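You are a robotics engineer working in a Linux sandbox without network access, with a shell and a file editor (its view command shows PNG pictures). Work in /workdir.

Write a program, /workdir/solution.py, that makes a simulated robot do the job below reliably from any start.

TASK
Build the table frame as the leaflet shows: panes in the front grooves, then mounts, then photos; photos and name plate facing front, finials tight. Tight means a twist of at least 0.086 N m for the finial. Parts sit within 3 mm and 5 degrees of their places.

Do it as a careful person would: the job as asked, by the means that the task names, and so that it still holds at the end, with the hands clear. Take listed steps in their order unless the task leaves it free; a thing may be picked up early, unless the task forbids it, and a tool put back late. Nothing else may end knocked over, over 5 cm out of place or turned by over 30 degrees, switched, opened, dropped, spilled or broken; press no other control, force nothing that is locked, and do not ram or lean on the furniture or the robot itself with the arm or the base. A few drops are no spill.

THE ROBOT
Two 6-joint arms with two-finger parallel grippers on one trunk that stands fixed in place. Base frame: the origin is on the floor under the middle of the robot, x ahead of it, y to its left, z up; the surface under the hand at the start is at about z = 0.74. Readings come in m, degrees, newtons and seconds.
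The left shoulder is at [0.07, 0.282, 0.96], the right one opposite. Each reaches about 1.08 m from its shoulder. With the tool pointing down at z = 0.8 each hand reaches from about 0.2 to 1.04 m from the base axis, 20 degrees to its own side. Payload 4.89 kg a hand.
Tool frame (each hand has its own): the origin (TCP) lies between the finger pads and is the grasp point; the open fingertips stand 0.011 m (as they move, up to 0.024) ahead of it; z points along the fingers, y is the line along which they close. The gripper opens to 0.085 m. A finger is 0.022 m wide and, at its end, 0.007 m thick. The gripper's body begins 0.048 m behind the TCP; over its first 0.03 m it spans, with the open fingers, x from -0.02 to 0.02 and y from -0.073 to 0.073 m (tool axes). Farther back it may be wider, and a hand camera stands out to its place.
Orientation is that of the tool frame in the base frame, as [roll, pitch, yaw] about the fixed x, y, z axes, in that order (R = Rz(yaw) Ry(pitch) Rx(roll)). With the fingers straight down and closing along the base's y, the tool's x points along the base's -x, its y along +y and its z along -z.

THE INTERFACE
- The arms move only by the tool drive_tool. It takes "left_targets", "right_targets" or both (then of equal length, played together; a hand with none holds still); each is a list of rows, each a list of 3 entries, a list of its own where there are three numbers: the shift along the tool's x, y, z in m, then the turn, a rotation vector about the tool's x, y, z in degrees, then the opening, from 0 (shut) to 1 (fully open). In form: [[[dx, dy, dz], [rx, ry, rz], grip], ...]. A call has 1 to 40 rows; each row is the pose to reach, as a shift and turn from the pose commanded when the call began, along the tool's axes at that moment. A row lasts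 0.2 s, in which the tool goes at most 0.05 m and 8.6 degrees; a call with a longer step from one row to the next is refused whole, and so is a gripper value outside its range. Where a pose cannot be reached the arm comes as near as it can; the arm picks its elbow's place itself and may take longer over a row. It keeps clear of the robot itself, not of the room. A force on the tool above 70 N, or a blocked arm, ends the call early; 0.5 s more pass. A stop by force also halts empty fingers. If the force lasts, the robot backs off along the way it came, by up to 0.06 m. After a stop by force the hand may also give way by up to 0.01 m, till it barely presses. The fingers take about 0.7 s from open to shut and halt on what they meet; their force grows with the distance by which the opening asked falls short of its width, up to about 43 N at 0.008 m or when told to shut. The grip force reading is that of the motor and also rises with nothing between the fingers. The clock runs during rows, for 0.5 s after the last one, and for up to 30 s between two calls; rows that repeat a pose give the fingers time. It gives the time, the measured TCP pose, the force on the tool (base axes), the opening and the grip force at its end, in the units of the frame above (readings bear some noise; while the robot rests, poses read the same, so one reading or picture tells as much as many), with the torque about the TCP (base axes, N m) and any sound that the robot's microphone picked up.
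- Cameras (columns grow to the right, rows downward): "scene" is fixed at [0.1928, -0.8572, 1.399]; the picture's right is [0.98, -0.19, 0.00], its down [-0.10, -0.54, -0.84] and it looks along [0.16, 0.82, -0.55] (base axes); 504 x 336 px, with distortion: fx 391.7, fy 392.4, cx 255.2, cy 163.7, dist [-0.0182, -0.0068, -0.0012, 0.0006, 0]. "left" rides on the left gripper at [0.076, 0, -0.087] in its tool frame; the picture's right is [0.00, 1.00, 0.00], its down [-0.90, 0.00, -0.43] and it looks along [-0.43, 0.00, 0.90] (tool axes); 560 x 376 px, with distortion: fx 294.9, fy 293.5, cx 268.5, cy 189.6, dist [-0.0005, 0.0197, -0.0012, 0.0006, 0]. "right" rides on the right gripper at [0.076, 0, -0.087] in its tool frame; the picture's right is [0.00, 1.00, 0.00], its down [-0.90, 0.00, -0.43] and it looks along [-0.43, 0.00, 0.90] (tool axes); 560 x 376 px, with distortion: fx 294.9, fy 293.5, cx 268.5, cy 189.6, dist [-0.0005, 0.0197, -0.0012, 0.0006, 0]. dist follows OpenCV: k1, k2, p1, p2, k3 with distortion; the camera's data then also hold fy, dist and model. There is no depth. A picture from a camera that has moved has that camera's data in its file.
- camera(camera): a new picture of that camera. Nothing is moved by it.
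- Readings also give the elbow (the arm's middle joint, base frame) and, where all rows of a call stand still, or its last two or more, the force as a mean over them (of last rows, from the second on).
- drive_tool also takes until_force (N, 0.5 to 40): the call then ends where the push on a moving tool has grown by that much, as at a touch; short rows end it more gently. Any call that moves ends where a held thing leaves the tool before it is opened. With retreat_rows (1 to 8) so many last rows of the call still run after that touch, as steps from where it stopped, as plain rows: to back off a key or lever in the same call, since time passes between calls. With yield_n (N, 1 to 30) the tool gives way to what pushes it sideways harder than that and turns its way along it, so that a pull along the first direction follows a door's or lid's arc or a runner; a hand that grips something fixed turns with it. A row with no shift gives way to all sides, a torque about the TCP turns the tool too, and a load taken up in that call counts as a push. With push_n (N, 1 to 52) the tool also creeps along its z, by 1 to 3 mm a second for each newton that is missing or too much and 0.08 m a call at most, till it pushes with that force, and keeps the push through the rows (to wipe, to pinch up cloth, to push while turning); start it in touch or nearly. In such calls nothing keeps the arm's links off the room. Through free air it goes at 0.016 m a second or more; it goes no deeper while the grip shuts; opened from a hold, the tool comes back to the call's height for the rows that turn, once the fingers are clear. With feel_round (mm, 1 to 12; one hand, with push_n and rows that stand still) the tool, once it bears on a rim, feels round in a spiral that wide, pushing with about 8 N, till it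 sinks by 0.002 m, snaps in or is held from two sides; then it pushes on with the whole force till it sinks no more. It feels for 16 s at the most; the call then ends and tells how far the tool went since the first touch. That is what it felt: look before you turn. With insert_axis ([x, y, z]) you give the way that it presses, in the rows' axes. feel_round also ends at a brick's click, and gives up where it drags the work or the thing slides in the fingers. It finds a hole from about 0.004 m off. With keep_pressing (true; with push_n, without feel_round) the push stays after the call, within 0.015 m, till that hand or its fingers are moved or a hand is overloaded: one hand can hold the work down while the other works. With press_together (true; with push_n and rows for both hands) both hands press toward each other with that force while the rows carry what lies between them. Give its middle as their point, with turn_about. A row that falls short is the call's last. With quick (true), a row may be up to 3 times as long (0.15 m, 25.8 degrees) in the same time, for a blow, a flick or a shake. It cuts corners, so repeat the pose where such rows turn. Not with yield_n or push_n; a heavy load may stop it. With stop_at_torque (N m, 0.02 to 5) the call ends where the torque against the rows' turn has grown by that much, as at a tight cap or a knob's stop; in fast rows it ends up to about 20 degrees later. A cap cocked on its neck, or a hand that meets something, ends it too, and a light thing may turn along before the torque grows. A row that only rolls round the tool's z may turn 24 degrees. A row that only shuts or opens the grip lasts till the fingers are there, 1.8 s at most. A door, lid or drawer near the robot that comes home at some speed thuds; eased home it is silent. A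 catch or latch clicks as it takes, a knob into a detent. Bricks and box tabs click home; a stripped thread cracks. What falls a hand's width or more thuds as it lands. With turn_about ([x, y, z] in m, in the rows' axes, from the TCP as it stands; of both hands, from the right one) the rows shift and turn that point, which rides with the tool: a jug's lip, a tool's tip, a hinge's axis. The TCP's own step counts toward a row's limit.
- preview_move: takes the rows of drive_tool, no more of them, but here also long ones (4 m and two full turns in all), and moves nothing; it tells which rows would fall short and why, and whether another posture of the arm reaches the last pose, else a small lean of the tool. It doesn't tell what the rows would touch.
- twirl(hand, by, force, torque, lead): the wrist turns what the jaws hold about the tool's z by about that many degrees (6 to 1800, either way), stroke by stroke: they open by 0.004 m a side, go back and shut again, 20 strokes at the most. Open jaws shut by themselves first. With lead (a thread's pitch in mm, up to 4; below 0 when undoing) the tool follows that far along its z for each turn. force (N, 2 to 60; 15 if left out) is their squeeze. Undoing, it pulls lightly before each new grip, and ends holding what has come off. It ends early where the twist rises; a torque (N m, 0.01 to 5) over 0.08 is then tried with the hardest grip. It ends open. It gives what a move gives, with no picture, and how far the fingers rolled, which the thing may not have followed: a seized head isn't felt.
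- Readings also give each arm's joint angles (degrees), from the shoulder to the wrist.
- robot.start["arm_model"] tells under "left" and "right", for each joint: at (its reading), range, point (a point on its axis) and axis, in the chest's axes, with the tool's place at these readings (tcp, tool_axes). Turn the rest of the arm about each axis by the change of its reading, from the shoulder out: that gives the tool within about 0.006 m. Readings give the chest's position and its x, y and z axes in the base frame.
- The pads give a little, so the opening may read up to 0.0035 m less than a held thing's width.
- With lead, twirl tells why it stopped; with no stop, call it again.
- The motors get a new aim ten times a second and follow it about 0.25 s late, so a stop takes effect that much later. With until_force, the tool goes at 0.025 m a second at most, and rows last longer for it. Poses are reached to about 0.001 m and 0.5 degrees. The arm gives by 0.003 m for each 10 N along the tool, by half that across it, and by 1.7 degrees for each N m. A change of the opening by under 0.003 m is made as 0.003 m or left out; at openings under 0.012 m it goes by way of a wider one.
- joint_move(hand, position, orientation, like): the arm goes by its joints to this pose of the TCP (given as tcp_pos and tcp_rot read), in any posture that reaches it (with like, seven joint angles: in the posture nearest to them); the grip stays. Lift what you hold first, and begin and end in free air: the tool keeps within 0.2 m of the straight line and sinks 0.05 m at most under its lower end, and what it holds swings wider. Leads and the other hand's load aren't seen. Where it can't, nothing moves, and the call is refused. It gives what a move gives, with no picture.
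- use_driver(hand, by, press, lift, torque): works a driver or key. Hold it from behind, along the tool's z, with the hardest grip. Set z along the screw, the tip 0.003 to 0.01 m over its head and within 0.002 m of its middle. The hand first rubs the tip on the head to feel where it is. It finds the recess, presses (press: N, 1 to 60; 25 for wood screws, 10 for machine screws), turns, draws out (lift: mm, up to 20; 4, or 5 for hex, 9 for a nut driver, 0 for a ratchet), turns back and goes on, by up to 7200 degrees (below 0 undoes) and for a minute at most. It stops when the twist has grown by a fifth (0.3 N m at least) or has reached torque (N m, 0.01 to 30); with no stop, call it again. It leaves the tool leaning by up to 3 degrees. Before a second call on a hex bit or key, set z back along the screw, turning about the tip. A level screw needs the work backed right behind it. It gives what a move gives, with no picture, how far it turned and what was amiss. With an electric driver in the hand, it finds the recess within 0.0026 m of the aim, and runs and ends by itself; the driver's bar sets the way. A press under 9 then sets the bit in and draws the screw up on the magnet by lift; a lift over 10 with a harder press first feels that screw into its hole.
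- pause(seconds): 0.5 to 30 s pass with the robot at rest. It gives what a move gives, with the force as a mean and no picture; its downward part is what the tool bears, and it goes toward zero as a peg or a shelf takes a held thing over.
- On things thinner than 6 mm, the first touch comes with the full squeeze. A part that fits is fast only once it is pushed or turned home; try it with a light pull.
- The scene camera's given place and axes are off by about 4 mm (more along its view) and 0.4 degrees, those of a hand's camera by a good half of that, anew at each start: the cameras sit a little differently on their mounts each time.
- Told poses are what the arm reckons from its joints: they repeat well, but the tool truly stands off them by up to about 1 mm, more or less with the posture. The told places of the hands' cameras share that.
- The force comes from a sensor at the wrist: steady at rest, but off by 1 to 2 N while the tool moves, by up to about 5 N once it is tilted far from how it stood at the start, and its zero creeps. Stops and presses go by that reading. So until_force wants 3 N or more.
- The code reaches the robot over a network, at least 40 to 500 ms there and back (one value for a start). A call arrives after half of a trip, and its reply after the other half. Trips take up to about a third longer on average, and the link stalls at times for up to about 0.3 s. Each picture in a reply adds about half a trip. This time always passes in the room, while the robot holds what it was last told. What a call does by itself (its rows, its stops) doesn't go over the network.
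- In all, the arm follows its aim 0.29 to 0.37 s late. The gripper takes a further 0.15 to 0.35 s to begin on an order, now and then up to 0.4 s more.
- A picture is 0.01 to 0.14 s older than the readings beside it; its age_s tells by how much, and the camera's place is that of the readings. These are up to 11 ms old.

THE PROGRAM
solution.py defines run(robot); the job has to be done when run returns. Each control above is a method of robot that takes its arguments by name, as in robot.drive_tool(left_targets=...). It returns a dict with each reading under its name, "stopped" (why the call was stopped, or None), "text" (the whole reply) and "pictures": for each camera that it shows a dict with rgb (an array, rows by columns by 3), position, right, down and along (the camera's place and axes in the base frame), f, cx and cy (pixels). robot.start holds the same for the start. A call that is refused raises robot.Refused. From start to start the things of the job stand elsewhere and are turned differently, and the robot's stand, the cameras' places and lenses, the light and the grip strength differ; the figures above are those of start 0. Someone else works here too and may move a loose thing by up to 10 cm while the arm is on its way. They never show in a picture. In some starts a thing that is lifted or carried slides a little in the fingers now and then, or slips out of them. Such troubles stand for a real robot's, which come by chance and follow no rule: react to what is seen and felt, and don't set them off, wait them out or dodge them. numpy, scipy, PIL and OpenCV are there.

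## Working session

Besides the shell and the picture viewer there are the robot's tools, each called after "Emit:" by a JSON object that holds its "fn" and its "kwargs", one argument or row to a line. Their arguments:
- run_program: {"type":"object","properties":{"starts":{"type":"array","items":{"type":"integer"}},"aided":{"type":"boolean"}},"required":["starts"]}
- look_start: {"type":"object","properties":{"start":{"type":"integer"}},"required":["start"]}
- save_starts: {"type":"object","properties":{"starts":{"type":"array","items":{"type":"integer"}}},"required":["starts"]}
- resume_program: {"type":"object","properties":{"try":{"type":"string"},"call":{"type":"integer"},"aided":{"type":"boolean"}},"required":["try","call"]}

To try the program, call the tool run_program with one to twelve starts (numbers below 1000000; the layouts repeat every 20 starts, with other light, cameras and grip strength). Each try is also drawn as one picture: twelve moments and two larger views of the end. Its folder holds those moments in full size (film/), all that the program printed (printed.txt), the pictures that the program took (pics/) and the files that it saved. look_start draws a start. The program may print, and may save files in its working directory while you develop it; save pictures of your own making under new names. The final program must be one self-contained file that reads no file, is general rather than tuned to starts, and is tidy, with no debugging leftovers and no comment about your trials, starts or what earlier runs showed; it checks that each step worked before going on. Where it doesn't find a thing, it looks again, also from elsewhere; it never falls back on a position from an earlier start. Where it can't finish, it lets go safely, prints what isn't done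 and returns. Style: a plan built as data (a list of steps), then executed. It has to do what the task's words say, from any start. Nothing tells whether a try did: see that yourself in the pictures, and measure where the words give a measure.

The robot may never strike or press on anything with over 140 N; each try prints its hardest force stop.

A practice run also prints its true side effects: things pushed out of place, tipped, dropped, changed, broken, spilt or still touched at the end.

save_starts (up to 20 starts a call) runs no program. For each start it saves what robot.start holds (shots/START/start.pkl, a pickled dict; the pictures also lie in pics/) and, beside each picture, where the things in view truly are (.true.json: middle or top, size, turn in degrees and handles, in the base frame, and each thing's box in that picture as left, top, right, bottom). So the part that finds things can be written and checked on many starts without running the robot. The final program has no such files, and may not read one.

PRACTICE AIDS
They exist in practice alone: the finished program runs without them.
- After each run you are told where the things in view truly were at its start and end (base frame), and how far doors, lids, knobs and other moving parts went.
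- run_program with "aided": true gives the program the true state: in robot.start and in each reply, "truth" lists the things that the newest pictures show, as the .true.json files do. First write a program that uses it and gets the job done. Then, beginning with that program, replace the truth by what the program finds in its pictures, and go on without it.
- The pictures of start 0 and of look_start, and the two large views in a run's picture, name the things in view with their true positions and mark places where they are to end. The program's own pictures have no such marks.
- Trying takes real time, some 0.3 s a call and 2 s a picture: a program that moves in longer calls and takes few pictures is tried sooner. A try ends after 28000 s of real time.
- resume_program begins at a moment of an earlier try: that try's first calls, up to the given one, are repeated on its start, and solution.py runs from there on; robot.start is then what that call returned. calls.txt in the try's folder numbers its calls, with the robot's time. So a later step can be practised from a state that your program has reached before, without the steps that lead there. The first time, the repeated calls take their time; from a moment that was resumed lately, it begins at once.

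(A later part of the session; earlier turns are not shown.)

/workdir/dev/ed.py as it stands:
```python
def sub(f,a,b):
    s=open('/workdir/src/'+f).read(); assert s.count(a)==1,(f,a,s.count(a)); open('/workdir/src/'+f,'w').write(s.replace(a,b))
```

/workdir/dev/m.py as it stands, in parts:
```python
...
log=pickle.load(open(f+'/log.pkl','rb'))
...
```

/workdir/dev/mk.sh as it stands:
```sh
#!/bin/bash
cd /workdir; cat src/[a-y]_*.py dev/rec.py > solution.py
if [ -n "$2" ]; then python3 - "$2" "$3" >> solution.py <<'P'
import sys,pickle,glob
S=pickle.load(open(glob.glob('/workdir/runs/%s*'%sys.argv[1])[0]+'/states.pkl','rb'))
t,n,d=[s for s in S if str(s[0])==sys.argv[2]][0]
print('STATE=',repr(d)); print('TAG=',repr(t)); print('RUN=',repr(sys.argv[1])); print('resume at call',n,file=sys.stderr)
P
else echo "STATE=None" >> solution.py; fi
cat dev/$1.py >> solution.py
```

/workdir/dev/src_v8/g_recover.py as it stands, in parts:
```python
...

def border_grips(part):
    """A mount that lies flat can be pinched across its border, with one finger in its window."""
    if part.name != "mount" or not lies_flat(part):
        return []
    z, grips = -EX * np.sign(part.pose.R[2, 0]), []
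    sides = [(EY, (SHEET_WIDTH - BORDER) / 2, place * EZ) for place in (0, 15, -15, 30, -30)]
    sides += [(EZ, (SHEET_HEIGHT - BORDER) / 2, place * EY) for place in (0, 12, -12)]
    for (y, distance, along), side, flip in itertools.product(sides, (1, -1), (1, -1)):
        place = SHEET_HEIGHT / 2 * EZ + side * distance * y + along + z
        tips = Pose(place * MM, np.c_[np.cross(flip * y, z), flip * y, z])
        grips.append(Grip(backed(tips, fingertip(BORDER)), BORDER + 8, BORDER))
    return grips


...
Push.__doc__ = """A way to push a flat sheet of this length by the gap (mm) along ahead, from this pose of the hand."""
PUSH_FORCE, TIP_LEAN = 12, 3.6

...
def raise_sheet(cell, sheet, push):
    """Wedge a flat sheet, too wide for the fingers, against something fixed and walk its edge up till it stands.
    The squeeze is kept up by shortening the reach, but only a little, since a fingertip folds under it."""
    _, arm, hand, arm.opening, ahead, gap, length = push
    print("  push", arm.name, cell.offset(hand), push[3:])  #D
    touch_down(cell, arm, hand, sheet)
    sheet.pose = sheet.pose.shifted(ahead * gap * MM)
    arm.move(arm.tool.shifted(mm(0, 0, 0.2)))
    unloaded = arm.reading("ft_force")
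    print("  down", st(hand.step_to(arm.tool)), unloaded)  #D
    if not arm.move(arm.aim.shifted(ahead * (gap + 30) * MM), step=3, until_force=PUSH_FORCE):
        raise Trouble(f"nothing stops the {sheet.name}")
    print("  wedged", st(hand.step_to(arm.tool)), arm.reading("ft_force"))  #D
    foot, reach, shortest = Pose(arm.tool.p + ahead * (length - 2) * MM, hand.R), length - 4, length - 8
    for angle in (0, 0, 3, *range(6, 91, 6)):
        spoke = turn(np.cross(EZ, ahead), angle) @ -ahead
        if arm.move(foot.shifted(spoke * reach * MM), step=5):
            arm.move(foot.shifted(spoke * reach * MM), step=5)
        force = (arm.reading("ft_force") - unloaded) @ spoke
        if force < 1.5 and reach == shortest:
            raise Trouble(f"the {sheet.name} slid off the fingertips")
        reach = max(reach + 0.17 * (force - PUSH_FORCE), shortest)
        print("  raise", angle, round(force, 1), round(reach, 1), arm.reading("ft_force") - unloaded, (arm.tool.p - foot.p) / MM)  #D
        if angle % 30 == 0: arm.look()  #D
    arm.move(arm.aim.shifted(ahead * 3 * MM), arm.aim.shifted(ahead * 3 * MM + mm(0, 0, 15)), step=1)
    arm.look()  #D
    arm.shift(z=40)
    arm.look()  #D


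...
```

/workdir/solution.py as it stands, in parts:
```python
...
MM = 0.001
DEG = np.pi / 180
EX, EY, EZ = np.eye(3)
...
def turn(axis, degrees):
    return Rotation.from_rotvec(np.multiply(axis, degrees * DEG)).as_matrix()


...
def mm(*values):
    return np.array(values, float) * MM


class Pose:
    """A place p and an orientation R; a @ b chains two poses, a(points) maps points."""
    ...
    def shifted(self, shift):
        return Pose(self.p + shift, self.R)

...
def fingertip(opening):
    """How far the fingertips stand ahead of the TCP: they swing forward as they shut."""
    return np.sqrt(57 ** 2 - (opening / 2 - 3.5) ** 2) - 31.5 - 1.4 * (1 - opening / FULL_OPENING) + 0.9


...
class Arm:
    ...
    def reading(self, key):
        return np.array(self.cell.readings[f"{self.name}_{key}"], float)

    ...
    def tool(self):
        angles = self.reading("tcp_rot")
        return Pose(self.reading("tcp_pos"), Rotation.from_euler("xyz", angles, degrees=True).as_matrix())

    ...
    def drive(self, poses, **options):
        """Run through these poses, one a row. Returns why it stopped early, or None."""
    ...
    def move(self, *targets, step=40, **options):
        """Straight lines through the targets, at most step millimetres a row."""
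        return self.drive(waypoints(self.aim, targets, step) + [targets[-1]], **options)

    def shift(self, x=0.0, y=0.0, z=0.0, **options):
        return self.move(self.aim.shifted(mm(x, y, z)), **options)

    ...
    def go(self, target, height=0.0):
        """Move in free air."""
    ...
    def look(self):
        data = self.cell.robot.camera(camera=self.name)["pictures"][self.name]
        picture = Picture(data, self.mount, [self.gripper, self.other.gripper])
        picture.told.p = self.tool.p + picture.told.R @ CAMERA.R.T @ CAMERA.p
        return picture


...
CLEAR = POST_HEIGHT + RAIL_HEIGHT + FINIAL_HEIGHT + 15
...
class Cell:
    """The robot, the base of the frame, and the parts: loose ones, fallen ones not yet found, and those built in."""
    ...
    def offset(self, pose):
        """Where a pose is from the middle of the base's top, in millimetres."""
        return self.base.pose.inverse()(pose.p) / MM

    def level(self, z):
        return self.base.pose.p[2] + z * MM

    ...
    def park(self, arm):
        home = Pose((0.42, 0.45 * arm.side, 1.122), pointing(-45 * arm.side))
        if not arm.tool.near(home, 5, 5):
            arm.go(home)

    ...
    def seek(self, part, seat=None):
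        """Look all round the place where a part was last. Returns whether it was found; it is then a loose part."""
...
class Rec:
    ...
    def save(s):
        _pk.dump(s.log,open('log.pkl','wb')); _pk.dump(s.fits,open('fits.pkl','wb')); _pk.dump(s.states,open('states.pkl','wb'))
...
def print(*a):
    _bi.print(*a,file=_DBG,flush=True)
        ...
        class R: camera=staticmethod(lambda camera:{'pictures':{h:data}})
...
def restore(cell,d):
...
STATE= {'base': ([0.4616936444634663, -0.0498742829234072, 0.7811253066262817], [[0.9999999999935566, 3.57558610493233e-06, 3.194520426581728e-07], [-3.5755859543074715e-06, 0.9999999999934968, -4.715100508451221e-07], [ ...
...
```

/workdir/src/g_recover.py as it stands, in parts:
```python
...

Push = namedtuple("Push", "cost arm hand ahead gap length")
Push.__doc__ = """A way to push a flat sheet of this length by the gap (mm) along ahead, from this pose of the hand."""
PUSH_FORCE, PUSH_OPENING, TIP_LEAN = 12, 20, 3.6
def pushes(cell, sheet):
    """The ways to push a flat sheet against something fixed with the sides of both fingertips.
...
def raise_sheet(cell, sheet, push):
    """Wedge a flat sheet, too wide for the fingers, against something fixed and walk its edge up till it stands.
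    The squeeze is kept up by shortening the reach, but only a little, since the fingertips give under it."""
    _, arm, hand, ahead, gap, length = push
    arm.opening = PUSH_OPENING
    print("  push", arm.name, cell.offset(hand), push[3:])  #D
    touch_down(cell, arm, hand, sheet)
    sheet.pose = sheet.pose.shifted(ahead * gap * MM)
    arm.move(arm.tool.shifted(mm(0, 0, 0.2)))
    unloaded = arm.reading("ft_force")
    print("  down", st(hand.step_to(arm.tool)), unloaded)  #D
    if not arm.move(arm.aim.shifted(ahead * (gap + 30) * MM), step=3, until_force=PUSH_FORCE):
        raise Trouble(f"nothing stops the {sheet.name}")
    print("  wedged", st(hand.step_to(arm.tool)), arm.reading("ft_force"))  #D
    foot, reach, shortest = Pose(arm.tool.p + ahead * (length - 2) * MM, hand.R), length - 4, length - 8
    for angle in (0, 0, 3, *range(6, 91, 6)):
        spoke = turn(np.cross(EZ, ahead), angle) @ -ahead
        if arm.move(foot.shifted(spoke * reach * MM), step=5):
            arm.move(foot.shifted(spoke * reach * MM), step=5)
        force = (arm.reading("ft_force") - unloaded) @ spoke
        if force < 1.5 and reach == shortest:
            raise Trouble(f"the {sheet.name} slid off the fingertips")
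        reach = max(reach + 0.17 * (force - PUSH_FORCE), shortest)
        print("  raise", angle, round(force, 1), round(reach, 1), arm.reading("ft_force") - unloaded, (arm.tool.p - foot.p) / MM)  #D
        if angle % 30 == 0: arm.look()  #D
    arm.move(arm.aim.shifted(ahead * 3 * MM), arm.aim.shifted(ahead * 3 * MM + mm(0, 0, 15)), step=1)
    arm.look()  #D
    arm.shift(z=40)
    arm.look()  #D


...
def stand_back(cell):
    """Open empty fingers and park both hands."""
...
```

```bash
cd /workdir && cat runs/032_start165/dbg.txt | cut -c1-200 | grep -v VIEWS | head -190
```

```text
  locate mount 80 [1.38 1.38 1.38 0.8  0.74 0.73] [503.54  14.77 753.44  -0.75  90.88   1.02]
  levelled [0.74 0.84] [array([-1.,  4.]), array([-0.,  3.])]
  sought mount [168.56  67.14 -28.71] [  0.88 -89.99   0.88] True
  push left [ 94.2  125.72  -4.5 ] (array([ 0.02, -1.  , -0.  ]), 216.30146904509755, 88.9)
  down [ 0.78 -0.58  0.28  0.09  0.2  -0.18] [-0.8 -0.8 -0.3]
  wedged [-174.77   -1.2    10.02    0.1     0.4    -0.08] [-0.7 -2.1  2. ]
  raise 0 2.2 83.2 [0.3 2.2 2.3] [-1.59 85.98  0.1 ]
  raise 0 2.3 81.6 [0.  2.3 2. ] [-1.49 83.78  0.  ]
  raise 3 0.2 80.9 [ 0.7  0.3 -0.7] [-1.29 81.88  3.3 ]
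mount 3: the mount slid off the fingertips
  locate mount 80 [1.35 0.89 0.63 0.6  0.54 0.54] [ 631.44 -162.04  752.31 -124.81    4.07  125.53]
  levelled [0.72 0.82] [array([-0.,  3.]), array([-0.,  3.])]
  sought mount [ 169.68 -112.16  -28.7 ] [ -3.13 -89.96  -3.13] True
  push right [ 81.48 -45.86  -4.49] (array([-0.07, -1.  , -0.  ]), 0, 88.9)
  down [ 0.06 -0.07  0.54 -0.29 -0.    0.11] [-0.7 -0.2  0.9]
  wedged [-3.08  0.44 -0.37 -0.18  0.5   0.32] [-0.1  2.6  0.8]
  raise 0 8.3 84.3 [ 1.6  8.2 -0.4] [ 6.34 86.79  0.3 ]
  raise 0 9.2 83.8 [ 2.   9.1 -0.1] [ 6.24 86.69  0.3 ]
  raise 3 9.7 83.4 [2.  9.6 0. ] [ 6.34 86.29  4.6 ]
  raise 6 11.0 83.2 [ 2.4 10.9  0.5] [ 6.54 85.99  8.7 ]
  raise 12 11.2 83.1 [ 2.3 11.   1.7] [ 6.94 84.19 18.3 ]
  raise 18 9.2 82.6 [2.1 8.7 2.7] [ 6.24 81.39 26.6 ]
  raise 24 0.3 80.9 [-0.6  0.4  0. ] [ 4.74 74.89 32.8 ]
mount 3: the mount slid off the fingertips
  locate mount 80 [1.38 1.38 0.82 0.76 0.73 0.67] [ 631.56 -162.86  752.12 -124.67    5.01  125.19]
  levelled [0.74 0.84] [array([-0.,  3.]), array([-0.,  3.])]
  sought mount [ 169.79 -112.99  -28.7 ] [ -3.61 -89.95  -3.61] True
  push right [ 82.3  -45.74  -4.49] (array([-0.08, -1.  ,  0.  ]), 0, 88.9)
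  down [-0.14 -0.1   0.32  0.01  0.1  -0.2 ] [-1.7 -0.1  1.7]
  wedged [ 3.51 -0.99  0.25  0.   -0.2  -0.  ] [-0.3  2.5  0.8]
  raise 0 7.0 84.1 [ 2.8  6.8 -0.9] [ 6.47 86.42  0.2 ]
  raise 0 9.8 83.7 [ 3.5  9.5 -0.8] [ 6.67 86.22  0.4 ]
  raise 3 9.4 83.2 [ 3.8  9.2 -0.7] [ 6.47 86.12  4.6 ]
  raise 6 11.4 83.1 [ 4.3 11.1  0.1] [ 6.57 85.62  9.1 ]
  raise 12 9.6 82.7 [3.7 9.5 0.4] [ 6.97 84.12 18.4 ]
  raise 18 11.1 82.6 [ 4.1 10.6  2.5] [ 7.17 81.72 26.9 ]
  raise 24 9.0 82.1 [2.8 8.5 2.7] [ 6.27 77.92 35.  ]
  raise 30 -0.6 80.9 [ 1.1 -0.3 -0.9] [ 5.17 70.72 40.2 ]
mount 3: the mount slid off the fingertips
  locate mount 80 [1.37 1.35 0.78 0.7  0.52 0.52] [ 631.65 -163.81  752.04   -3.77  -89.74   -3.85]
  levelled [0.73 0.84] [array([-1.,  3.]), array([-0.,  3.])]
  sought mount [ 169.9  -113.94  -28.7 ] [ -3.82 -89.94  -3.82] True
  push right [ 92.39 -47.1   -4.49] (array([-0.08, -1.  ,  0.  ]), 0, 88.9)
  down [-0.32 -0.36  0.55  0.21  0.1   0.23] [-0.5 -0.1  1.2]
  wedged [-3.79 -0.37 -0.23  0.12  0.3   0.33] [-0.4  2.3  1.5]
  raise 0 7.1 84.1 [1.7 7.  0.3] [ 7.08 86.89 -1.  ]
  raise 0 10.0 83.7 [2.4 9.8 0.1] [ 7.08 86.39 -0.1 ]
  raise 3 8.7 83.2 [2.4 8.5 0.4] [ 7.68 85.79  4.4 ]
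  raise 6 9.1 82.7 [2.5 8.9 0.3] [ 7.18 85.09  8.9 ]
  raise 12 7.0 81.8 [2.  6.9 0.4] [ 7.58 82.69 17.5 ]
  raise 18 0.3 80.9 [0.  0.2 0.3] [ 5.98 77.49 24.3 ]
mount 3: the mount slid off the fingertips
  locate mount 80 [1.39 1.39 0.79 0.76 0.71 0.56] [ 631.63 -161.41  752.15   -3.58  -89.72   -3.62]
  levelled [0.74 0.84] [array([-0.,  3.]), array([-0.,  3.])]
  sought mount [ 169.87 -111.54  -28.7 ] [ -3.61 -89.95  -3.61] True
  push right [ 92.05 -45.07  -4.49] (array([-0.08, -1.  , -0.  ]), 0, 88.9)
  down [ 0.19 -0.18  0.75  0.01  0.   -0.19] [-1.1 -0.5  1.1]
  wedged [ 5.48  0.2   0.28  0.21 -0.6  -0.09] [0.  2.  0.8]
  raise 0 8.6 84.3 [ 3.4  8.4 -0.5] [ 7.26 86.52 -0.1 ]
  raise 0 8.4 83.7 [ 3.1  8.2 -0.6] [ 7.26 86.42  0.  ]
  raise 3 8.7 83.2 [ 2.8  8.5 -0.2] [ 7.16 85.72  4.4 ]
  raise 6 9.2 82.7 [3.1 9.  0.4] [ 7.56 84.62  9.3 ]
  raise 12 7.9 82.0 [3.  7.7 0.7] [ 7.56 82.62 17.7 ]
  raise 18 6.5 81.0 [3.1 6.1 1.5] [ 7.36 79.42 26.2 ]
  raise 24 5.4 80.9 [2.5 4.9 1.9] [ 6.46 75.62 33.5 ]
mount 3: the mount slid off the fingertips
  locate mount 80 [1.38 1.37 1.11 0.81 0.76 0.57] [ 505.57 -151.57  752.65    4.19   90.2    -4.14]
  levelled [0.74 0.84] [array([-0.,  3.]), array([-0.,  3.])]
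  sought mount [ 170.27 -113.43  -28.7 ] [ -4.17 -89.93  -4.17] True
  push right [102.93 -46.9   -4.49] (array([-0.09, -1.  ,  0.  ]), 0, 88.9)
  down [ 0.27  1.76  0.41 -0.2   0.2  -0.01] [-0.9 -0.1  1.7]
  wedged [-6.09  2.14 -0.39 -0.49  0.8   0.2 ] [-0.4  1.1  1.3]
  raise 0 7.4 84.1 [ 3.   7.2 -0.8] [ 7.94 86.03 -0.9 ]
  raise 0 5.9 83.1 [ 2.5  5.7 -0.4] [ 7.64 85.13 -0.6 ]
  raise 3 6.2 82.1 [ 3.4  5.9 -0.3] [ 7.14 83.83  3.7 ]
  raise 6 4.7 80.9 [ 2.3  4.6 -0.6] [ 7.74 82.53  8.  ]
mount 3: the mount slid off the fingertips
  locate mount 80 [1.41 1.4  1.4  0.85 0.83 0.83] [ 632.75 -167.06  752.17   -5.43  -89.67   -5.34]
  levelled [0.75 0.84] [array([-0.,  3.]), array([-0.,  3.])]
  sought mount [ 171.   -117.18  -28.7 ] [ -5.4  -89.88  -5.4 ] True
  push right [105.5  -48.84  -4.49] (array([-0.12, -0.99,  0.  ]), 0, 88.9)
  down [ 0.46  0.84  0.56 -0.22  0.1   0.33] [-0.9  0.5  1.4]
  wedged [ 6.97  0.97 -0.03 -0.22 -0.    0.33] [-1.  -0.1  2.9]
  raise 0 4.1 83.6 [ 1.1  4.  -0.3] [10.9  86.18 -0.  ]
  raise 0 0.8 81.7 [0.1 0.8 1.4] [10.4  83.98  0.5 ]
  raise 3 -0.4 80.9 [-0.3 -0.3 -0.4] [ 9.8  81.58  3.4 ]
mount 3: the mount slid off the fingertips
Stopping: the mount could not be fitted in 7 attempts
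Traceback (most recent call last):
  File "solution.py", line 2271, in run
    step=next(s for s in PLAN if (s.kind,s.place) not in cell.built); globals()["ATTEMPTS"]=7; perform(cell,step); print("STEP DONE")
                                                                                               ~~~~~~~^^^^^^^^^^^
  File "solution.py", line 2174, in perform
    raise Missing(f"the {step.kind} could not be fitted in {ATTEMPTS} attempts")
<run_path>.Missing: the mount could not be fitted in 7 attempts

UNDONE ['mount 3', 'pane 1', 'pane 2', 'pane 3', 'rail 1', 'finial 2', 'finial 1', 'finial 3', 'finial 4', 'name plate 1']
```

```bash
cd /workdir && ls runs | sed 's/_start.*//' | uniq -c | tr '\n' ';'; echo; for f in runs/0{1[5-9],2[0-4]}_*/dbg.txt; do n=$(grep -c "^STEP" $f); s=$(grep -E "slipped|sought|UNDONE|Stopping" $f | cut -c1-110 | tr '\n' '|'); echo "$(dirname $f | sed 's/runs.//') steps=$n $s"; done | grep -E "slipped" | cut -c1-420
```

```text
      1 002;      1 003;      1 004;      4 005;      1 006;      1 007;      4 008;      1 009;      1 010;      5 011;      4 012;      6 013;      6 014;     10 015;      1 016;      1 017;      8 018;      1 019;      1 020;      1 021;      4 022;      8 023;     12 024;      8 025;      1 026;      1 027;      1 028;      1 029;      1 030;      1 031;      1 032;
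015_start104 steps=19   sought rail [-81.18  37.47 -30.31] [ 0.05 -1.92  3.27] True|rail 1: the rail slipped out of the fingers|  sought rail [-75.3   35.58 -30.18] [ 0.08 -0.4   3.46] False|finial 1: the finial slipped out of the fingers|  sought finial [202.1  379.59 -19.53] [-61.73  73.79  61.73] True|  sought name plate [-73.02 -22.1  -14.09] [ 74.51  51.26 -47.51] True|
018_start121 steps=18 finial 4: the finial slipped out of the fingers|  sought finial [-114.79 -119.25  -15.46] [0.29 0.31 0.01] False|Stopping: the finial could not be fitted in 12 attempts|UNDONE ['finial 4', 'name plate 1']|
018_start122 steps=19 mount 3: the mount slipped out of the fingers|  sought mount [100.69 365.26 -29.65] [ 0.07 -1.53  0.01] False|rail 1: the rail slipped out of the fingers|  sought rail [-100.88   -0.2   -30.02] [ 0.02 -0.72 -0.39] False|UNDONE []|
018_start124 steps=16 pane 3: the pane slipped out of the fingers|  sought pane [-160.19  364.97  -30.01] [ 0.2   0.08 -0.06] False|  sought finial [-155.    204.25  -19.61] [-17.07  88.7   17.68] False|  sought finial [-155.06  204.24  -20.02] [-17.06  88.77  17.63] False|  sought finial [-155.08  204.21  -19.7 ] [-16.87  88.31  17.93] False|  sought finial [-155.07  204.12  -19.95] [-16.79  88.6   17.45] False|fini
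018_start127 steps=9 mount 2: the mount slipped out of the fingers|  sought mount [  12.96 -341.83  -28.95] [-66.05  70.51  67.19] True|Stopping: the mount lies where the fingers cannot get at it|UNDONE ['mount 2', 'mount 3', 'pane 1', 'pane 2', 'pane 3', 'rail 1', 'finial 2', 'finial 1', 'finial 3', 'fin|
022_start143 steps=19   sought end post [  3.71 -40.98  99.05] [-64.79 167.53   0.74] True|  sought end post [-142.18 -250.75    0.22] [-0.12 10.12  0.11] True|  sought mount [ 100.83 -240.79  -29.95] [ 0.09 -1.9  -0.05] False|  sought rail [  0.69  -0.41 128.9 ] [ 0.02 -0.07 -0.04] True|  sought finial [  0.4  151.25 162.08] [ 0.2  -0.23 -0.02] True|  sought finial [-115.08 -100.76  -14.8 ] [0. 0. 0.] True|  sought 
023_start209 steps=19 mount 2: the mount slipped out of the fingers|  sought mount [ 100.07 -241.22  -18.35] [14.99  1.35  0.27] True|rail 1: the rail slipped out of the fingers|  sought rail [-102.28   -0.03  -29.92] [ 0.01 -0.42 -0.03] False|UNDONE []|
023_start211 steps=19 double post 3: the double post slipped out of the fingers|double post 3: the double post slipped out of the fingers|  sought double post [-45.29 249.75  -9.85] [ 0.01 -0.03 -0.74] False|UNDONE []|
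023_start214 steps=19 mount 1: the mount slipped out of the fingers|  sought mount [100.24 245.16 -29.81] [ 0.   -0.07  0.2 ] False|pane 3: the pane slipped out of the fingers|  sought pane [-159.67  365.74  -30.03] [-0.09 -1.79 -0.07] False|pane 3: the pane slipped out of the fingers|  sought pane [-159.77  365.55  -29.93] [ 0.03 -1.64 -0.04] False|finial 3: the finial slipped out of the fingers|  sought finial [-13
024_start223 steps=19 sunset photo 3: the sunset photo slipped out of the fingers|  sought sunset photo [-160.2 -357.8  -29.6] [-0.08  0.09  0.04] False|mount 3: the mount slipped out of the fingers|  sought mount [ 50.51 395.46  -8.31] [ 79.97 -49.03  48.81] True|rail 1: the rail slipped out of the fingers|  sought rail [-102.51    0.44  -29.99] [-0.03 -0.78 -0.31] False|UNDONE []|
```

```bash
cd /workdir && cat dev/t64.py; grep -E "^  push|wedged|^  raise|^pane|^mount|STEP" runs/02[5-7]*/dbg.txt | grep -v STEP | grep -E -A12 "push" | cut -c1-170 | head -80
```

```text
# geometric check of the cases that could not be got at
exec(open('/workdir/dev/h.py').read())
import re,builtins
def cases():
    for f in sorted(glob.glob('/workdir/runs/0[12]*/dbg.txt')):
        run=f.split('/')[3]; L=open(f).read().split('\n')
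        for i,l in enumerate(L):
            if 'cannot get at it' in l and ('GAVE' in l or 'Stopping' in l):
                k=next((j for j in range(i,max(i-5,0),-1) if 'sought' in L[j]),None)
                if k is None: continue
                m=re.match(r'\s*sought ([a-z ]+) \[(.*?)\] \[(.*?)\]',L[k]); v=next(j for j in range(k,0,-1) if 'VIEWS' in L[j])
                n=int(re.search(r'\[(\d+)',L[v]).group(1)); yield run,n,m.group(1),np.array(m.group(2).split(),float),np.array(m.group(3).split(),float)
def setup(run,n,kind,p,r):
    f='/workdir/runs/'+run; log=pickle.load(open(f+'/log.pkl','rb')); S=pickle.load(open(f+'/states.pkl','rb'))
    t,n,d=[s for s in S if str(s[0]).startswith('seek') and s[1]<n][-1]
    cell=Cell(types.SimpleNamespace(start=[l[2] for l in log[:n+1] if 'left_tcp_pos' in l[2]][-1])); restore(cell,d)
    cell.fixtures=[b for b in cell.fixtures if len(b.shape.blocks) and np.ptp(b.shape.blocks)>0]
    part=Part(kind,Pose(cell.base.pose(p*MM),Rotation.from_rotvec(r*DEG).as_matrix())); part.astray=True
    cell.loose.append(part); return cell,part
CASES=[c for c in cases() if not c[0].endswith('start166')]+[('025_start166',420,'pane',np.array([173.1,14.7,-28.6]),np.array([0,-90.,0]))]
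def check(cell,part):
    kind=part.name; grips=finial_grips(part) if kind=='finial' else border_grips(part)+all_grips(kind,lying=True)
    try: arm,g=roomy_grip(cell,list(cell.arms.values()),part,grips); return 'grip'
    except Missing: pass
    return 'push' if lies_flat(part) and next(pushes(cell,part),None) else 'NONE'
if __name__=='__main__':
  print=lambda *a: None
  for i,c in enumerate(CASES):
    cell,part=setup(*c); t=time.time(); r=check(cell,part); o=np.array([cell.offset(Pose(p)) for p in part.bulk])
    builtins.print(i,c[0],c[1],c[2],r,o.min(0).round(),o.max(0).round(),len(cell.built),round(time.time()-t),flush=True)
runs/026_start166/dbg.txt:  push right [ 87.9  -41.47  -9.98] (60, array([ 0.01,  1.  , -0.  ]), 85.99382265060066, 88.9)
runs/026_start166/dbg.txt:  wedged [-88.31  -0.33   5.37  -0.1    0.5   -0.07] [ 0.6 -1.2  0.2]
runs/026_start166/dbg.txt:  raise 0 9.1 84.4 [ 0.1 -9.1  0.3] [ -0.31 -86.8    0.  ]
runs/026_start166/dbg.txt:  raise 0 9.1 83.9 [ 0.3 -9.1  0.2] [ -0.31 -86.7    0.  ]
runs/026_start166/dbg.txt:  raise 3 8.2 83.3 [ 1.2 -8.3 -0.8] [ -0.01 -86.4    3.7 ]
runs/026_start166/dbg.txt:  raise 6 9.8 82.9 [ 1.2 -9.8  0.2] [ -0.51 -85.9    7.6 ]
runs/026_start166/dbg.txt:  raise 12 10.9 82.7 [  1.2 -10.9   1.3] [  0.29 -84.5   17.4 ]
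runs/026_start166/dbg.txt:  raise 18 9.9 82.4 [ 1.7 -9.9  1.7] [  0.79 -81.5   26.4 ]
runs/026_start166/dbg.txt:  raise 24 -0.3 80.3 [ 0.2 -0.2 -1.2] [ -0.91 -75.4   33.4 ]
runs/026_start166/dbg.txt:  raise 30 0.1 78.2 [ 0.8 -0.9 -1.3] [ -0.61 -69.7   40.1 ]
runs/026_start166/dbg.txt:  raise 36 -0.9 76.0 [ 0.   0.2 -1.3] [ -0.71 -63.    46.3 ]
runs/026_start166/dbg.txt:  raise 42 -1.2 73.8 [ 0.3  0.2 -1.5] [ -0.51 -56.4   50.7 ]
runs/026_start166/dbg.txt:pane 2: the pane slid off the fingertips
runs/026_start166/dbg.txt:  push left [93.6  47.47 -9.98] (60, array([-0.04,  1.  ,  0.  ]), 0, 88.9)
runs/026_start166/dbg.txt:  wedged [-1.58  0.82 -0.19  0.2  -0.   -0.02] [-0.9 -1.3  0.2]
runs/026_start166/dbg.txt:  raise 0 9.0 84.4 [ 1.8 -8.9 -0.4] [  3.51 -86.53   0.3 ]
runs/026_start166/dbg.txt:  raise 0 9.2 83.9 [ 1.2 -9.2 -0.1] [  3.51 -86.53  -0.2 ]
runs/026_start166/dbg.txt:  raise 3 10.3 83.6 [  1.7 -10.3  -0.7] [  3.91 -86.13   4.5 ]
runs/026_start166/dbg.txt:  raise 6 11.4 83.5 [  3.1 -11.3   0.2] [  3.11 -85.83   9.  ]
runs/026_start166/dbg.txt:  raise 12 9.8 83.1 [ 1.9 -9.8  0.7] [  3.31 -84.23  18.3 ]
runs/026_start166/dbg.txt:  raise 18 11.5 83.1 [  2.1 -11.3   2.3] [  3.61 -81.73  27.  ]
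runs/026_start166/dbg.txt:  raise 24 10.5 82.8 [ 1.2 -9.9  3.5] [  3.01 -78.23  35.7 ]
runs/026_start166/dbg.txt:  raise 30 7.7 82.1 [ 1.6 -7.1  2.9] [  2.71 -73.23  43.1 ]
runs/026_start166/dbg.txt:  raise 36 5.9 81.0 [ 1.4 -5.   3. ] [  2.91 -66.83  49.3 ]
runs/026_start166/dbg.txt:  raise 42 5.1 79.9 [ 0.9 -4.3  2.8] [  2.51 -61.33  55.4 ]
runs/026_start166/dbg.txt:  raise 48 7.2 79.0 [-0.2 -5.4  4.8] [  2.21 -54.33  61.2 ]
--
runs/026_start166/dbg.txt:  push left [88.42 49.81 -9.98] (60, array([-0.07,  1.  ,  0.  ]), 0, 88.9)
runs/026_start166/dbg.txt:  wedged [ 0.15  0.3   0.22 -0.19 -0.5  -0.15] [-1.1 -0.7 -0.3]
runs/026_start166/dbg.txt:  raise 0 6.7 84.0 [-0.7 -6.8 -0.3] [  6.49 -86.61   0.8 ]
runs/026_start166/dbg.txt:  raise 0 9.0 83.5 [ 0.1 -9.  -0.5] [  6.29 -86.51   0.5 ]
runs/026_start166/dbg.txt:  raise 3 11.0 83.3 [  0.9 -11.   -1.1] [  6.29 -85.71   5.6 ]
runs/026_start166/dbg.txt:  raise 6 9.8 83.0 [ 0.5 -9.9 -0.1] [  6.99 -85.71   9.6 ]
runs/026_start166/dbg.txt:  raise 12 9.8 82.6 [ 1.  -9.7  1.1] [  6.29 -84.21  19.  ]
runs/026_start166/dbg.txt:  raise 18 11.1 82.4 [  1.1 -10.9   2.2] [  5.89 -81.91  28.1 ]
runs/026_start166/dbg.txt:  raise 24 11.1 82.3 [  0.7 -10.8   2.9] [  5.79 -78.71  36.3 ]
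runs/026_start166/dbg.txt:  raise 30 10.2 82.0 [ 0.2 -9.4  4.2] [  5.79 -74.51  44.2 ]
runs/026_start166/dbg.txt:  raise 36 10.2 81.7 [ 1.5 -8.8  5.2] [  5.59 -70.11  52.1 ]
runs/026_start166/dbg.txt:  raise 42 7.9 81.0 [-0.6 -6.6  4.6] [  4.79 -63.01  58.2 ]
runs/026_start166/dbg.txt:  raise 48 9.2 80.5 [-1.2 -6.6  6.5] [  4.49 -57.01  64.1 ]
--
runs/026_start166/dbg.txt:  push left [92.94 43.01 -9.98] (60, array([-0.05,  1.  ,  0.  ]), 3.997668230152513, 88.9)
runs/026_start166/dbg.txt:  wedged [ 7.2   0.44 -0.04 -0.07  0.   -0.54] [-0.5 -1.3 -0.3]
runs/026_start166/dbg.txt:  raise 0 8.2 84.3 [ 0.7 -8.2 -0.8] [  3.93 -86.79   0.3 ]
runs/026_start166/dbg.txt:  raise 0 8.4 83.6 [ 0.5 -8.4 -0.2] [  3.93 -86.79   0.3 ]
runs/026_start166/dbg.txt:  raise 3 -0.1 81.6 [-0.7  0.1  0. ] [  3.83 -83.49   3.8 ]
runs/026_start166/dbg.txt:  raise 6 0.2 79.6 [-0.1 -0.2  0.2] [  3.23 -80.59   7.8 ]
runs/026_start166/dbg.txt:  raise 12 -0.0 77.5 [-0.1  0.  -0.2] [  3.03 -77.69  16.2 ]
runs/026_start166/dbg.txt:  raise 18 -0.4 75.4 [ 0.1  0.2 -0.6] [  3.63 -73.89  23.2 ]
runs/026_start166/dbg.txt:  raise 24 -0.4 73.3 [-0.3  0.4 -0.1] [  3.43 -68.69  29.4 ]
runs/026_start166/dbg.txt:pane 2: the pane slid off the fingertips
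runs/026_start166/dbg.txt:  push left [99.06 50.26 -9.98] (60, array([-0.06,  1.  ,  0.  ]), 0, 88.9)
runs/026_start166/dbg.txt:  wedged [ 0.81 -0.6  -0.44 -0.28 -0.5  -0.29] [-0.7 -1.3  0.1]
runs/026_start166/dbg.txt:  raise 0 8.8 84.4 [ 1.4 -8.7 -0.5] [  5.02 -87.02  -0.4 ]
runs/026_start166/dbg.txt:  raise 0 8.7 83.8 [ 1.4 -8.6 -0.5] [  5.02 -86.92  -0.4 ]
runs/026_start166/dbg.txt:  raise 3 9.1 83.3 [ 1.8 -9.  -0.5] [  5.42 -86.22   4.5 ]
runs/026_start166/dbg.txt:  raise 6 11.7 83.2 [  2.  -11.6   0.8] [  5.62 -85.72   9.3 ]
runs/026_start166/dbg.txt:  raise 12 10.8 83.0 [  1.6 -10.6   1.7] [  5.02 -84.42  18.  ]
runs/026_start166/dbg.txt:  raise 18 10.1 82.7 [ 0.8 -9.7  2.8] [  5.22 -81.82  26.8 ]
runs/026_start166/dbg.txt:  raise 24 7.4 81.9 [ 1.4 -6.8  2.7] [  4.92 -77.82  34.8 ]
runs/026_start166/dbg.txt:  raise 30 6.1 80.9 [ 0.8 -5.5  2.6] [  5.42 -72.12  42.  ]
runs/026_start166/dbg.txt:  raise 36 3.8 79.5 [ 1.  -3.5  1.6] [  4.62 -66.82  48.7 ]
runs/026_start166/dbg.txt:  raise 42 4.9 78.3 [ 1.1 -3.8  3. ] [  3.92 -60.52  54.3 ]
runs/026_start166/dbg.txt:  raise 48 5.6 77.2 [-0.4 -4.   4. ] [  3.72 -54.32  59.9 ]
--
runs/027_start166/dbg.txt:  push left [93.04 74.8  -9.99] (60, array([-0.01, -1.  , -0.  ]), 37.60415248881738, 88.9)
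runs/027_start166/dbg.txt:pane 2: nothing stops the pane
runs/027_start166/dbg.txt:pane 2: the pane is no longer where it was
runs/027_start166/dbg.txt:pane 3: the fingers did not get hold of the pane
runs/027_start166/dbg.txt:pane 3: the pane could not be gripped as it lay, and has been shifted
runs/027_start166/dbg.txt:pane 3: the fingers did not get hold of the pane
runs/027_start166/dbg.txt:pane 3: the fingers did not get hold of the pane
runs/027_start166/dbg.txt:pane 3: the fingers do not come down at the pane
runs/027_start166/dbg.txt:  push left [92.05 10.01 -9.98] (60, array([-0.01, -1.  , -0.  ]), 0, 88.9)
runs/027_start166/dbg.txt:pane 3: nothing stops the pane
runs/027_start166/dbg.txt:  push right [ 91.5  -15.86  -9.98] (60, array([ 0., -1., -0.]), 0.7990467815842806, 88.9)
runs/027_start166/dbg.txt:pane 3: nothing stops the pane
runs/027_start166/dbg.txt:  push right [ 91.46 -42.73  -9.98] (60, array([-0., -1.,  0.]), 0, 88.9)
runs/027_start166/dbg.txt:  wedged [-4.47 -0.09  0.19  0.12  0.2   0.33] [0.6 1.9 0.7]
runs/027_start166/dbg.txt:  raise 0 8.2 84.3 [ 0.2  8.2 -0.5] [ 0.76 86.7   0.2 ]
```

```bash
cd /workdir && cp dev/src_v8/g_recover.py /tmp/g8.py && python3 - <<'P'
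s=open('/tmp/g8.py').read()
a=s.index('def border_grips'); b=s.index('Push = namedtuple')
open('/workdir/src/g_recover.py','w').write(s[:a]+s[b:])
P
cat > dev/e14.py <<'P'
import traceback
def trial(cell, push, gap, name, force_goal=12, follow=None, quick=False, lean=0.0, lift=0.2, top=42):
    _, arm, hand, arm.opening, ahead, _, length = push
    side=np.cross(EZ, ahead)
    def about(pose, point, angle): return Pose(point, turn(side, angle)) @ Pose(-point) @ pose
    def edge_of(pose): return pose(mm(11*np.sign(pose.R[:,0]@ahead), 0, fingertip(arm.opening)))
    hand=about(hand, edge_of(hand), lean)
    arm.go(hand.shifted(mm(0,0,50)))
    if arm.shift(z=-45, step=10, until_force=8) or not arm.shift(z=-10, step=0.5, until_force=3): print('no touch'); return
    arm.move(arm.tool.shifted(mm(0,0,lift)))
    unloaded=arm.reading("ft_force")
    if not arm.move(arm.aim.shifted(ahead*(gap+30)*MM), step=3, until_force=force_goal): print('no stop'); return
    start=Pose(arm.tool.p, hand.R); e0=edge_of(start); foot=e0+ahead*(length-2)*MM
    reach=length-2-force_goal/6; shortest=length-8; log=[]
    def pose(angle, reach):
        spoke=turn(side, angle) @ -ahead
        phi=0 if follow is None else max(angle-follow,0)
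        return about(start, e0, phi).shifted(foot+spoke*reach*MM-e0), spoke
    done=[]
    for angle in (0,0) if quick else (0,0,3,*range(6,top+1,6)):
        p,spoke=pose(angle,reach)
        if arm.move(p, step=5): arm.move(p, step=5)
        f=(arm.reading("ft_force")-unloaded)
        log.append((angle, round(float(f@spoke),1), round(float(f@side),1)))
        if f@spoke<1.2 and angle>0: break
        reach=max(reach+0.17*(f@spoke-force_goal), shortest); done.append(p)
    if quick:
        ps=[pose(a, reach-2.5*np.sin(a*DEG))[0] for a in range(3,top+1,quick)]
        r=arm.drive(ps+[ps[-1]]*2); f=(arm.reading("ft_force")-unloaded); spoke=pose(top,reach)[1]
        log.append((top, round(float(f@spoke),1), round(float(f@side),1), r)); done+=ps
    print('TRIAL', name, 'OK' if log[-1][1]>1.2 else 'pop', log, REC.n); arm.look()
    if log[-1][1]>1.2: arm.move(*done[::-1][:-2], step=5)
    arm.move(arm.aim.shifted(-ahead*15*MM+mm(0,0,3)), step=5); arm.shift(z=50)
def run(robot):
    r=Rec(robot); cell=Cell(r)
    try:
        restore(cell,STATE); stand_back(cell)
        part=cell.fallen[0]
        V=[('follow8',dict(follow=8)),('low',dict(force_goal=6)),('quick',dict(quick=3)),('base',{}),('lean0',dict(lean=3.6,lift=0.0)),('lift0',dict(lift=-0.3))]
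        for k in range(3):
            for i,(name,kw) in enumerate(V):
                if i%3==0:
                    stand_back(cell)
                    if part in cell.loose: cell.loose.remove(part)
                    cell.seek(part,None)
                    push=min(pushes(cell,part),key=lambda p:p.cost); gap=push.gap; print('push',push.arm.name,cell.offset(push.hand),push[3:])
                    cell.park(push.arm.other); push.arm.opening=push.opening; push.arm.go(push.hand.shifted(mm(0,0,50)),cell.level(CLEAR+70))
                trial(cell,push,gap,name,**kw)
                if gap>5: push=push._replace(hand=push.hand.shifted(push.ahead*gap*MM)); gap=0
        stand_back(cell)
    except Exception: print(traceback.format_exc())
    finally: r.save()
P
bash dev/mk.sh e14 029_start165 seek36; sed -i "s/^RUN= '029_start165'/RUN= '025_start165'/" solution.py; python3 -m py_compile solution.py
```

```text
resume at call 36
```

Emit:
{"fn": "resume_program", "kwargs": {
  "try": "029_start165",
  "call": 381
}}

```text
start 165: the program ran to its end; ended at 2010 s after 457 calls; force stops 0; side effects: none; picture: runs/033_start165/film.png
truly, at the start (base frame, m): end post middle [0.317, 0.2, 0.835], turned -90.0 degrees; double grooved post middle [0.417, 0.2, 0.835], turned -90.0 degrees; double grooved post middle [0.417, -0.3, 0.835], turned -90.0 degrees; end post middle [0.317, -0.3, 0.835], turned -90.0 degrees; small pane middle [0.302, 0.315, 0.815], turned -90.0 degrees; small window mount middle [0.562, 0.315, 0.815], turned -90.0 degrees; hill photo middle [0.417, -0.422, 0.815], turned -90.0 degrees; small pane middle [0.387, 0.315, 0.815], turned -90.0 degrees; small window mount middle [0.562, 0.195, 0.815], turned -90.0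 degrees; boat photo middle [0.532, -0.408, 0.815], turned -90.0 degrees; small pane middle [0.472, 0.315, 0.815], turned -90.0 degrees; small window mount middle [0.562, -0.29, 0.815], turned -90.0 degrees; sunset photo middle [0.302, -0.408, 0.815], turned -90.0 degrees; top rail middle [0.363, -0.022, 0.758], turned -92.0 degrees; name plate middle [0.299, -0.05, 0.767], turned -90.0 degrees; finial middle [0.314, 0.117, 0.762], turned 114.0 degrees
truly, at the end (base frame, m): end post middle [0.461, 0.105, 0.845], turned -90.0 degrees; double grooved post middle [0.461, 0.004, 0.845], turned -90.0 degrees; double grooved post middle [0.462, -0.097, 0.845], turned -90.0 degrees; end post middle [0.462, -0.198, 0.845], turned 90.0 degrees; small pane middle [0.301, 0.318, 0.815], turned -90.0 degrees; small window mount middle [0.567, 0.06, 0.753], turned -87.0 degrees; hill photo middle [0.467, 0.054, 0.845], turned -90.0 degrees; small pane middle [0.386, 0.318, 0.815], turned -90.0 degrees; small window mount middle [0.461, 0.054, 0.845], turned -90.0 degrees; boat photo middle [0.468, -0.047, 0.845], turned -90.0 degrees; small pane middle [0.471, 0.318, 0.815], turned -90.0 degrees; small window mount middle [0.461, -0.047, 0.845], turned -90.0 degrees; sunset photo middle [0.468, -0.148, 0.845], turned -90.0 degrees; top rail middle [0.363, -0.019, 0.758], turned -92.0 degrees; name plate middle [0.299, -0.047, 0.767], turned -90.0 degrees; finial middle [0.314, 0.12, 0.763], turned 114.0 degrees
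```

```bash
cd /workdir && cat runs/033_start165/dbg.txt | cut -c1-260 | grep -vE "VIEWS|locate|levelled"
```

```text
  sought mount [168.54  67.17 -28.71] [  0.87 -89.99   0.87] True
push left [89.11  5.95 -9.99] (60, array([-0.02,  1.  ,  0.  ]), 36.70072233881926, 88.9)
TRIAL follow8 pop [(0, 6.6, -0.9), (0, 9.1, -0.0), (3, 11.8, -1.9), (6, 9.8, -1.5), (12, 0.1, 0.1)] 44
TRIAL low OK [(0, 2.6, -0.0), (0, 5.5, -0.4), (3, 4.2, -0.0), (6, 3.9, -0.1), (12, 4.6, -0.0), (18, 5.4, 0.7), (24, 5.7, 0.3), (30, 5.9, -0.6), (36, 6.7, 0.0), (42, 5.0, 1.1)] 62
TRIAL quick pop [(0, 8.1, -0.9), (0, 8.2, -0.8), (42, -0.6, 0.5, None)] 74
  sought mount [168.76 106.97 -28.7 ] [  1.33 -89.99   1.33] True
push left [89.96 44.94 -9.98] (60, array([-0.03,  1.  ,  0.  ]), 0, 88.9)
TRIAL base OK [(0, 6.6, -0.6), (0, 9.0, -0.3), (3, 10.8, -1.2), (6, 10.9, -0.5), (12, 10.1, -0.5), (18, 10.8, -0.6), (24, 10.7, 0.1), (30, 11.3, -0.4), (36, 10.7, 0.3), (42, 9.8, 0.7)] 119
TRIAL lean0 pop [(0, 7.4, -0.1), (0, 9.9, -0.3), (3, 11.9, -0.5), (6, 11.6, -0.7), (12, 11.4, -0.9), (18, 11.3, -1.6), (24, 8.7, -0.7), (30, 0.1, 0.1)] 136
TRIAL lift0 pop [(0, 5.7, -0.8), (0, 11.1, -1.3), (3, 9.2, -1.0), (6, 10.8, -0.8), (12, 10.7, -1.3), (18, 10.8, -0.6), (24, -0.7, -0.5)] 151
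  sought mount [168.86 107.37 -28.7 ] [  1.53 -89.99   1.53] True
push left [90.34 45.   -9.98] (60, array([-0.03,  1.  ,  0.  ]), 0, 88.9)
TRIAL follow8 pop [(0, 6.6, -0.6), (0, 9.0, -1.1), (3, 10.2, -0.5), (6, 10.8, -1.0), (12, 0.0, -0.2)] 193
TRIAL low pop [(0, 4.2, 0.1), (0, 6.9, -0.5), (3, 3.6, -0.1), (6, 5.6, -0.9), (12, 4.6, -0.0), (18, 6.3, -0.7), (24, 6.2, -0.1), (30, -0.5, -0.1)] 209
TRIAL quick pop [(0, 6.6, -1.0), (0, 9.2, -1.9), (42, -0.4, -0.1, None)] 220
  sought mount [168.69 106.88 -28.7 ] [  1.84 -89.98   1.83] True
push left [90.59 43.97 -9.98] (60, array([-0.04,  1.  ,  0.  ]), 0, 88.9)
TRIAL base OK [(0, 7.0, -1.3), (0, 9.0, -1.0), (3, 10.4, -0.9), (6, 10.6, -2.2), (12, 11.7, -2.1), (18, 10.8, -1.7), (24, 11.6, 0.4), (30, 7.6, 0.3), (36, 8.9, -0.7), (42, 7.0, 0.9)] 267
TRIAL lean0 pop [(0, 6.7, -0.0), (0, 8.9, 0.2), (3, 11.2, -0.2), (6, 10.8, -1.3), (12, 11.2, -1.5), (18, 11.9, -1.0), (24, -0.1, -0.6)] 283
TRIAL lift0 pop [(0, 10.4, -1.2), (0, 10.4, -0.9), (3, 8.8, -0.6), (6, 10.3, -1.3), (12, 9.5, -1.3), (18, 11.1, -0.8), (24, 0.4, -1.0)] 298
  sought mount [168.56 109.7  -28.7 ] [  2.29 -89.98   2.29] True
push left [91.1  46.01 -9.98] (60, array([-0.05,  1.  ,  0.  ]), 0, 88.9)
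TRIAL follow8 pop [(0, 6.3, -0.3), (0, 9.0, -0.3), (3, 11.2, -1.1), (6, 11.3, -1.1), (12, 1.0, -0.8)] 340
TRIAL low OK [(0, 3.0, -0.4), (0, 3.2, -0.5), (3, 4.8, -0.6), (6, 5.0, -1.0), (12, 5.3, -0.7), (18, 6.5, -0.4), (24, 5.3, 0.3), (30, 7.4, 0.4), (36, 6.2, -0.5), (42, 5.1, 0.3)] 358
TRIAL quick OK [(0, 8.8, -1.5), (0, 8.9, -1.8), (42, 9.8, -0.8, None)] 370
  sought mount [168.72 110.46 -28.7 ] [  2.44 -89.97   2.44] True
push left [91.47 46.52 -9.98] (60, array([-0.05,  1.  ,  0.  ]), 0, 88.9)
TRIAL base pop [(0, 7.2, -0.3), (0, 10.0, -0.4), (3, 10.5, -1.2), (6, 11.3, -1.7), (12, 10.4, -1.4), (18, 10.1, -0.2), (24, -0.0, -0.4)] 415
TRIAL lean0 pop [(0, 6.7, -2.3), (0, 9.2, -2.1), (3, 10.6, -2.0), (6, 10.7, -2.3), (12, 11.1, -2.4), (18, 10.6, -2.8), (24, 10.1, -1.1), (30, -0.9, -0.3)] 431
TRIAL lift0 OK [(0, 6.6, -0.2), (0, 9.6, -0.1), (3, 11.7, -1.1), (6, 11.3, -0.5), (12, 9.8, -1.0), (18, 11.3, -0.4), (24, 11.5, 0.2), (30, 9.0, -0.1), (36, 8.2, -0.0), (42, 7.9, 0.5)] 449
```

```bash
cd /workdir && python3 - <<'P'
import sys
sys.path.insert(0,'dev')
from ed import sub
sub('g_recover.py','''PUSH_FORCE, TIP_LEAN = 12, 3.6''','''PUSH_FORCE, TIP_LEAN = 7, 3.6''')
sub('g_recover.py','''        if force < 1.5 and reach == shortest:
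            raise Trouble''','''        if force < 1.5 and reach == shortest:
            if angle > 20:
                cell.failed_grips.remove(hand)
            raise Trouble''')
sub('g_recover.py','''    The squeeze is kept up by shortening the reach, but only a little, since a fingertip folds under it."""''','''    The squeeze is kept up by shortening the reach a little. A push that got the edge well up may be tried again."""''')
sub('g_recover.py','''length - 4, length - 8''','''length - 3, length - 7''')
P
sed -n '/^def raise_sheet/,/^def way_out/p' src/g_recover.py; bash dev/mk.sh e13 029_start165 seek36; sed -i "s/^RUN= '029_start165'/RUN= '025_start165'/" solution.py; python3 -m py_compile solution.py
```

```text
def raise_sheet(cell, sheet, push):
    """Wedge a flat sheet, too wide for the fingers, against something fixed and walk its edge up till it stands.
    The squeeze is kept up by shortening the reach a little. A push that got the edge well up may be tried again."""
    _, arm, hand, arm.opening, ahead, gap, length = push
    print("  push", arm.name, cell.offset(hand), push[3:])  #D
    touch_down(cell, arm, hand, sheet)
    sheet.pose = sheet.pose.shifted(ahead * gap * MM)
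    arm.move(arm.tool.shifted(mm(0, 0, 0.2)))
    unloaded = arm.reading("ft_force")
    print("  down", st(hand.step_to(arm.tool)), unloaded)  #D
    if not arm.move(arm.aim.shifted(ahead * (gap + 30) * MM), step=3, until_force=PUSH_FORCE):
        raise Trouble(f"nothing stops the {sheet.name}")
    print("  wedged", st(hand.step_to(arm.tool)), arm.reading("ft_force"))  #D
    foot, reach, shortest = Pose(arm.tool.p + ahead * (length - 2) * MM, hand.R), length - 3, length - 7
    for angle in (0, 0, 3, *range(6, 91, 6)):
        spoke = turn(np.cross(EZ, ahead), angle) @ -ahead
        if arm.move(foot.shifted(spoke * reach * MM), step=5):
            arm.move(foot.shifted(spoke * reach * MM), step=5)
        force = (arm.reading("ft_force") - unloaded) @ spoke
        if force < 1.5 and reach == shortest:
            if angle > 20:
                cell.failed_grips.remove(hand)
            raise Trouble(f"the {sheet.name} slid off the fingertips")
        reach = max(reach + 0.17 * (force - PUSH_FORCE), shortest)
        print("  raise", angle, round(force, 1), round(reach, 1), arm.reading("ft_force") - unloaded, (arm.tool.p - foot.p) / MM)  #D
        if angle % 30 == 0: arm.look()  #D
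    arm.move(arm.aim.shifted(ahead * 3 * MM), arm.aim.shifted(ahead * 3 * MM + mm(0, 0, 15)), step=1)
    arm.look()  #D
    arm.shift(z=40)
    arm.look()  #D


def way_out(cell, part):resume at call 36
```

Emit:
{"fn": "resume_program", "kwargs": {
  "try": "029_start165",
  "call": 381
}}

```text
start 165: the program ran to its end; ended at 1422 s after 210 calls; force stops 0; side effects: none; picture: runs/034_start165/film.png
truly, at the start (base frame, m): end post middle [0.317, 0.2, 0.835], turned -90.0 degrees; double grooved post middle [0.417, 0.2, 0.835], turned -90.0 degrees; double grooved post middle [0.417, -0.3, 0.835], turned -90.0 degrees; end post middle [0.317, -0.3, 0.835], turned -90.0 degrees; small pane middle [0.302, 0.315, 0.815], turned -90.0 degrees; small window mount middle [0.562, 0.315, 0.815], turned -90.0 degrees; hill photo middle [0.417, -0.422, 0.815], turned -90.0 degrees; small pane middle [0.387, 0.315, 0.815], turned -90.0 degrees; small window mount middle [0.562, 0.195, 0.815], turned -90.0 degrees; boat photo middle [0.532, -0.408, 0.815], turned -90.0 degrees; small pane middle [0.472, 0.315, 0.815], turned -90.0 degrees; small window mount middle [0.562, -0.29, 0.815], turned -90.0 degrees; sunset photo middle [0.302, -0.408, 0.815], turned -90.0 degrees; top rail middle [0.363, -0.022, 0.758], turned -92.0 degrees; name plate middle [0.299, -0.05, 0.767], turned -90.0 degrees; finial middle [0.314, 0.117, 0.762], turned 114.0 degrees
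truly, at the end (base frame, m): end post middle [0.462, 0.102, 0.845], turned -90.0 degrees; double grooved post middle [0.462, 0.001, 0.845], turned -90.0 degrees; double grooved post middle [0.462, -0.1, 0.845], turned -90.0 degrees; end post middle [0.462, -0.202, 0.845], turned 90.0 degrees; small pane middle [0.302, 0.315, 0.815], turned -90.0 degrees; small window mount middle [0.463, -0.15, 0.845], turned 90.0 degrees; hill photo middle [0.468, 0.051, 0.845], turned -90.0 degrees; small pane middle [0.387, 0.315, 0.815], turned -90.0 degrees; small window mount middle [0.462, 0.051, 0.845], turned -90.0 degrees; boat photo middle [0.468, -0.05, 0.845], turned -90.0 degrees; small pane middle [0.472, 0.315, 0.815], turned -90.0 degrees; small window mount middle [0.462, -0.05, 0.845], turned -90.0 degrees; sunset photo middle [0.469, -0.151, 0.845], turned -90.0 degrees; top rail middle [0.363, -0.022, 0.758], turned -92.0 degrees; name plate middle [0.299, -0.05, 0.767], turned -90.0 degrees; finial middle [0.314, 0.118, 0.763], turned 114.0 degrees
```

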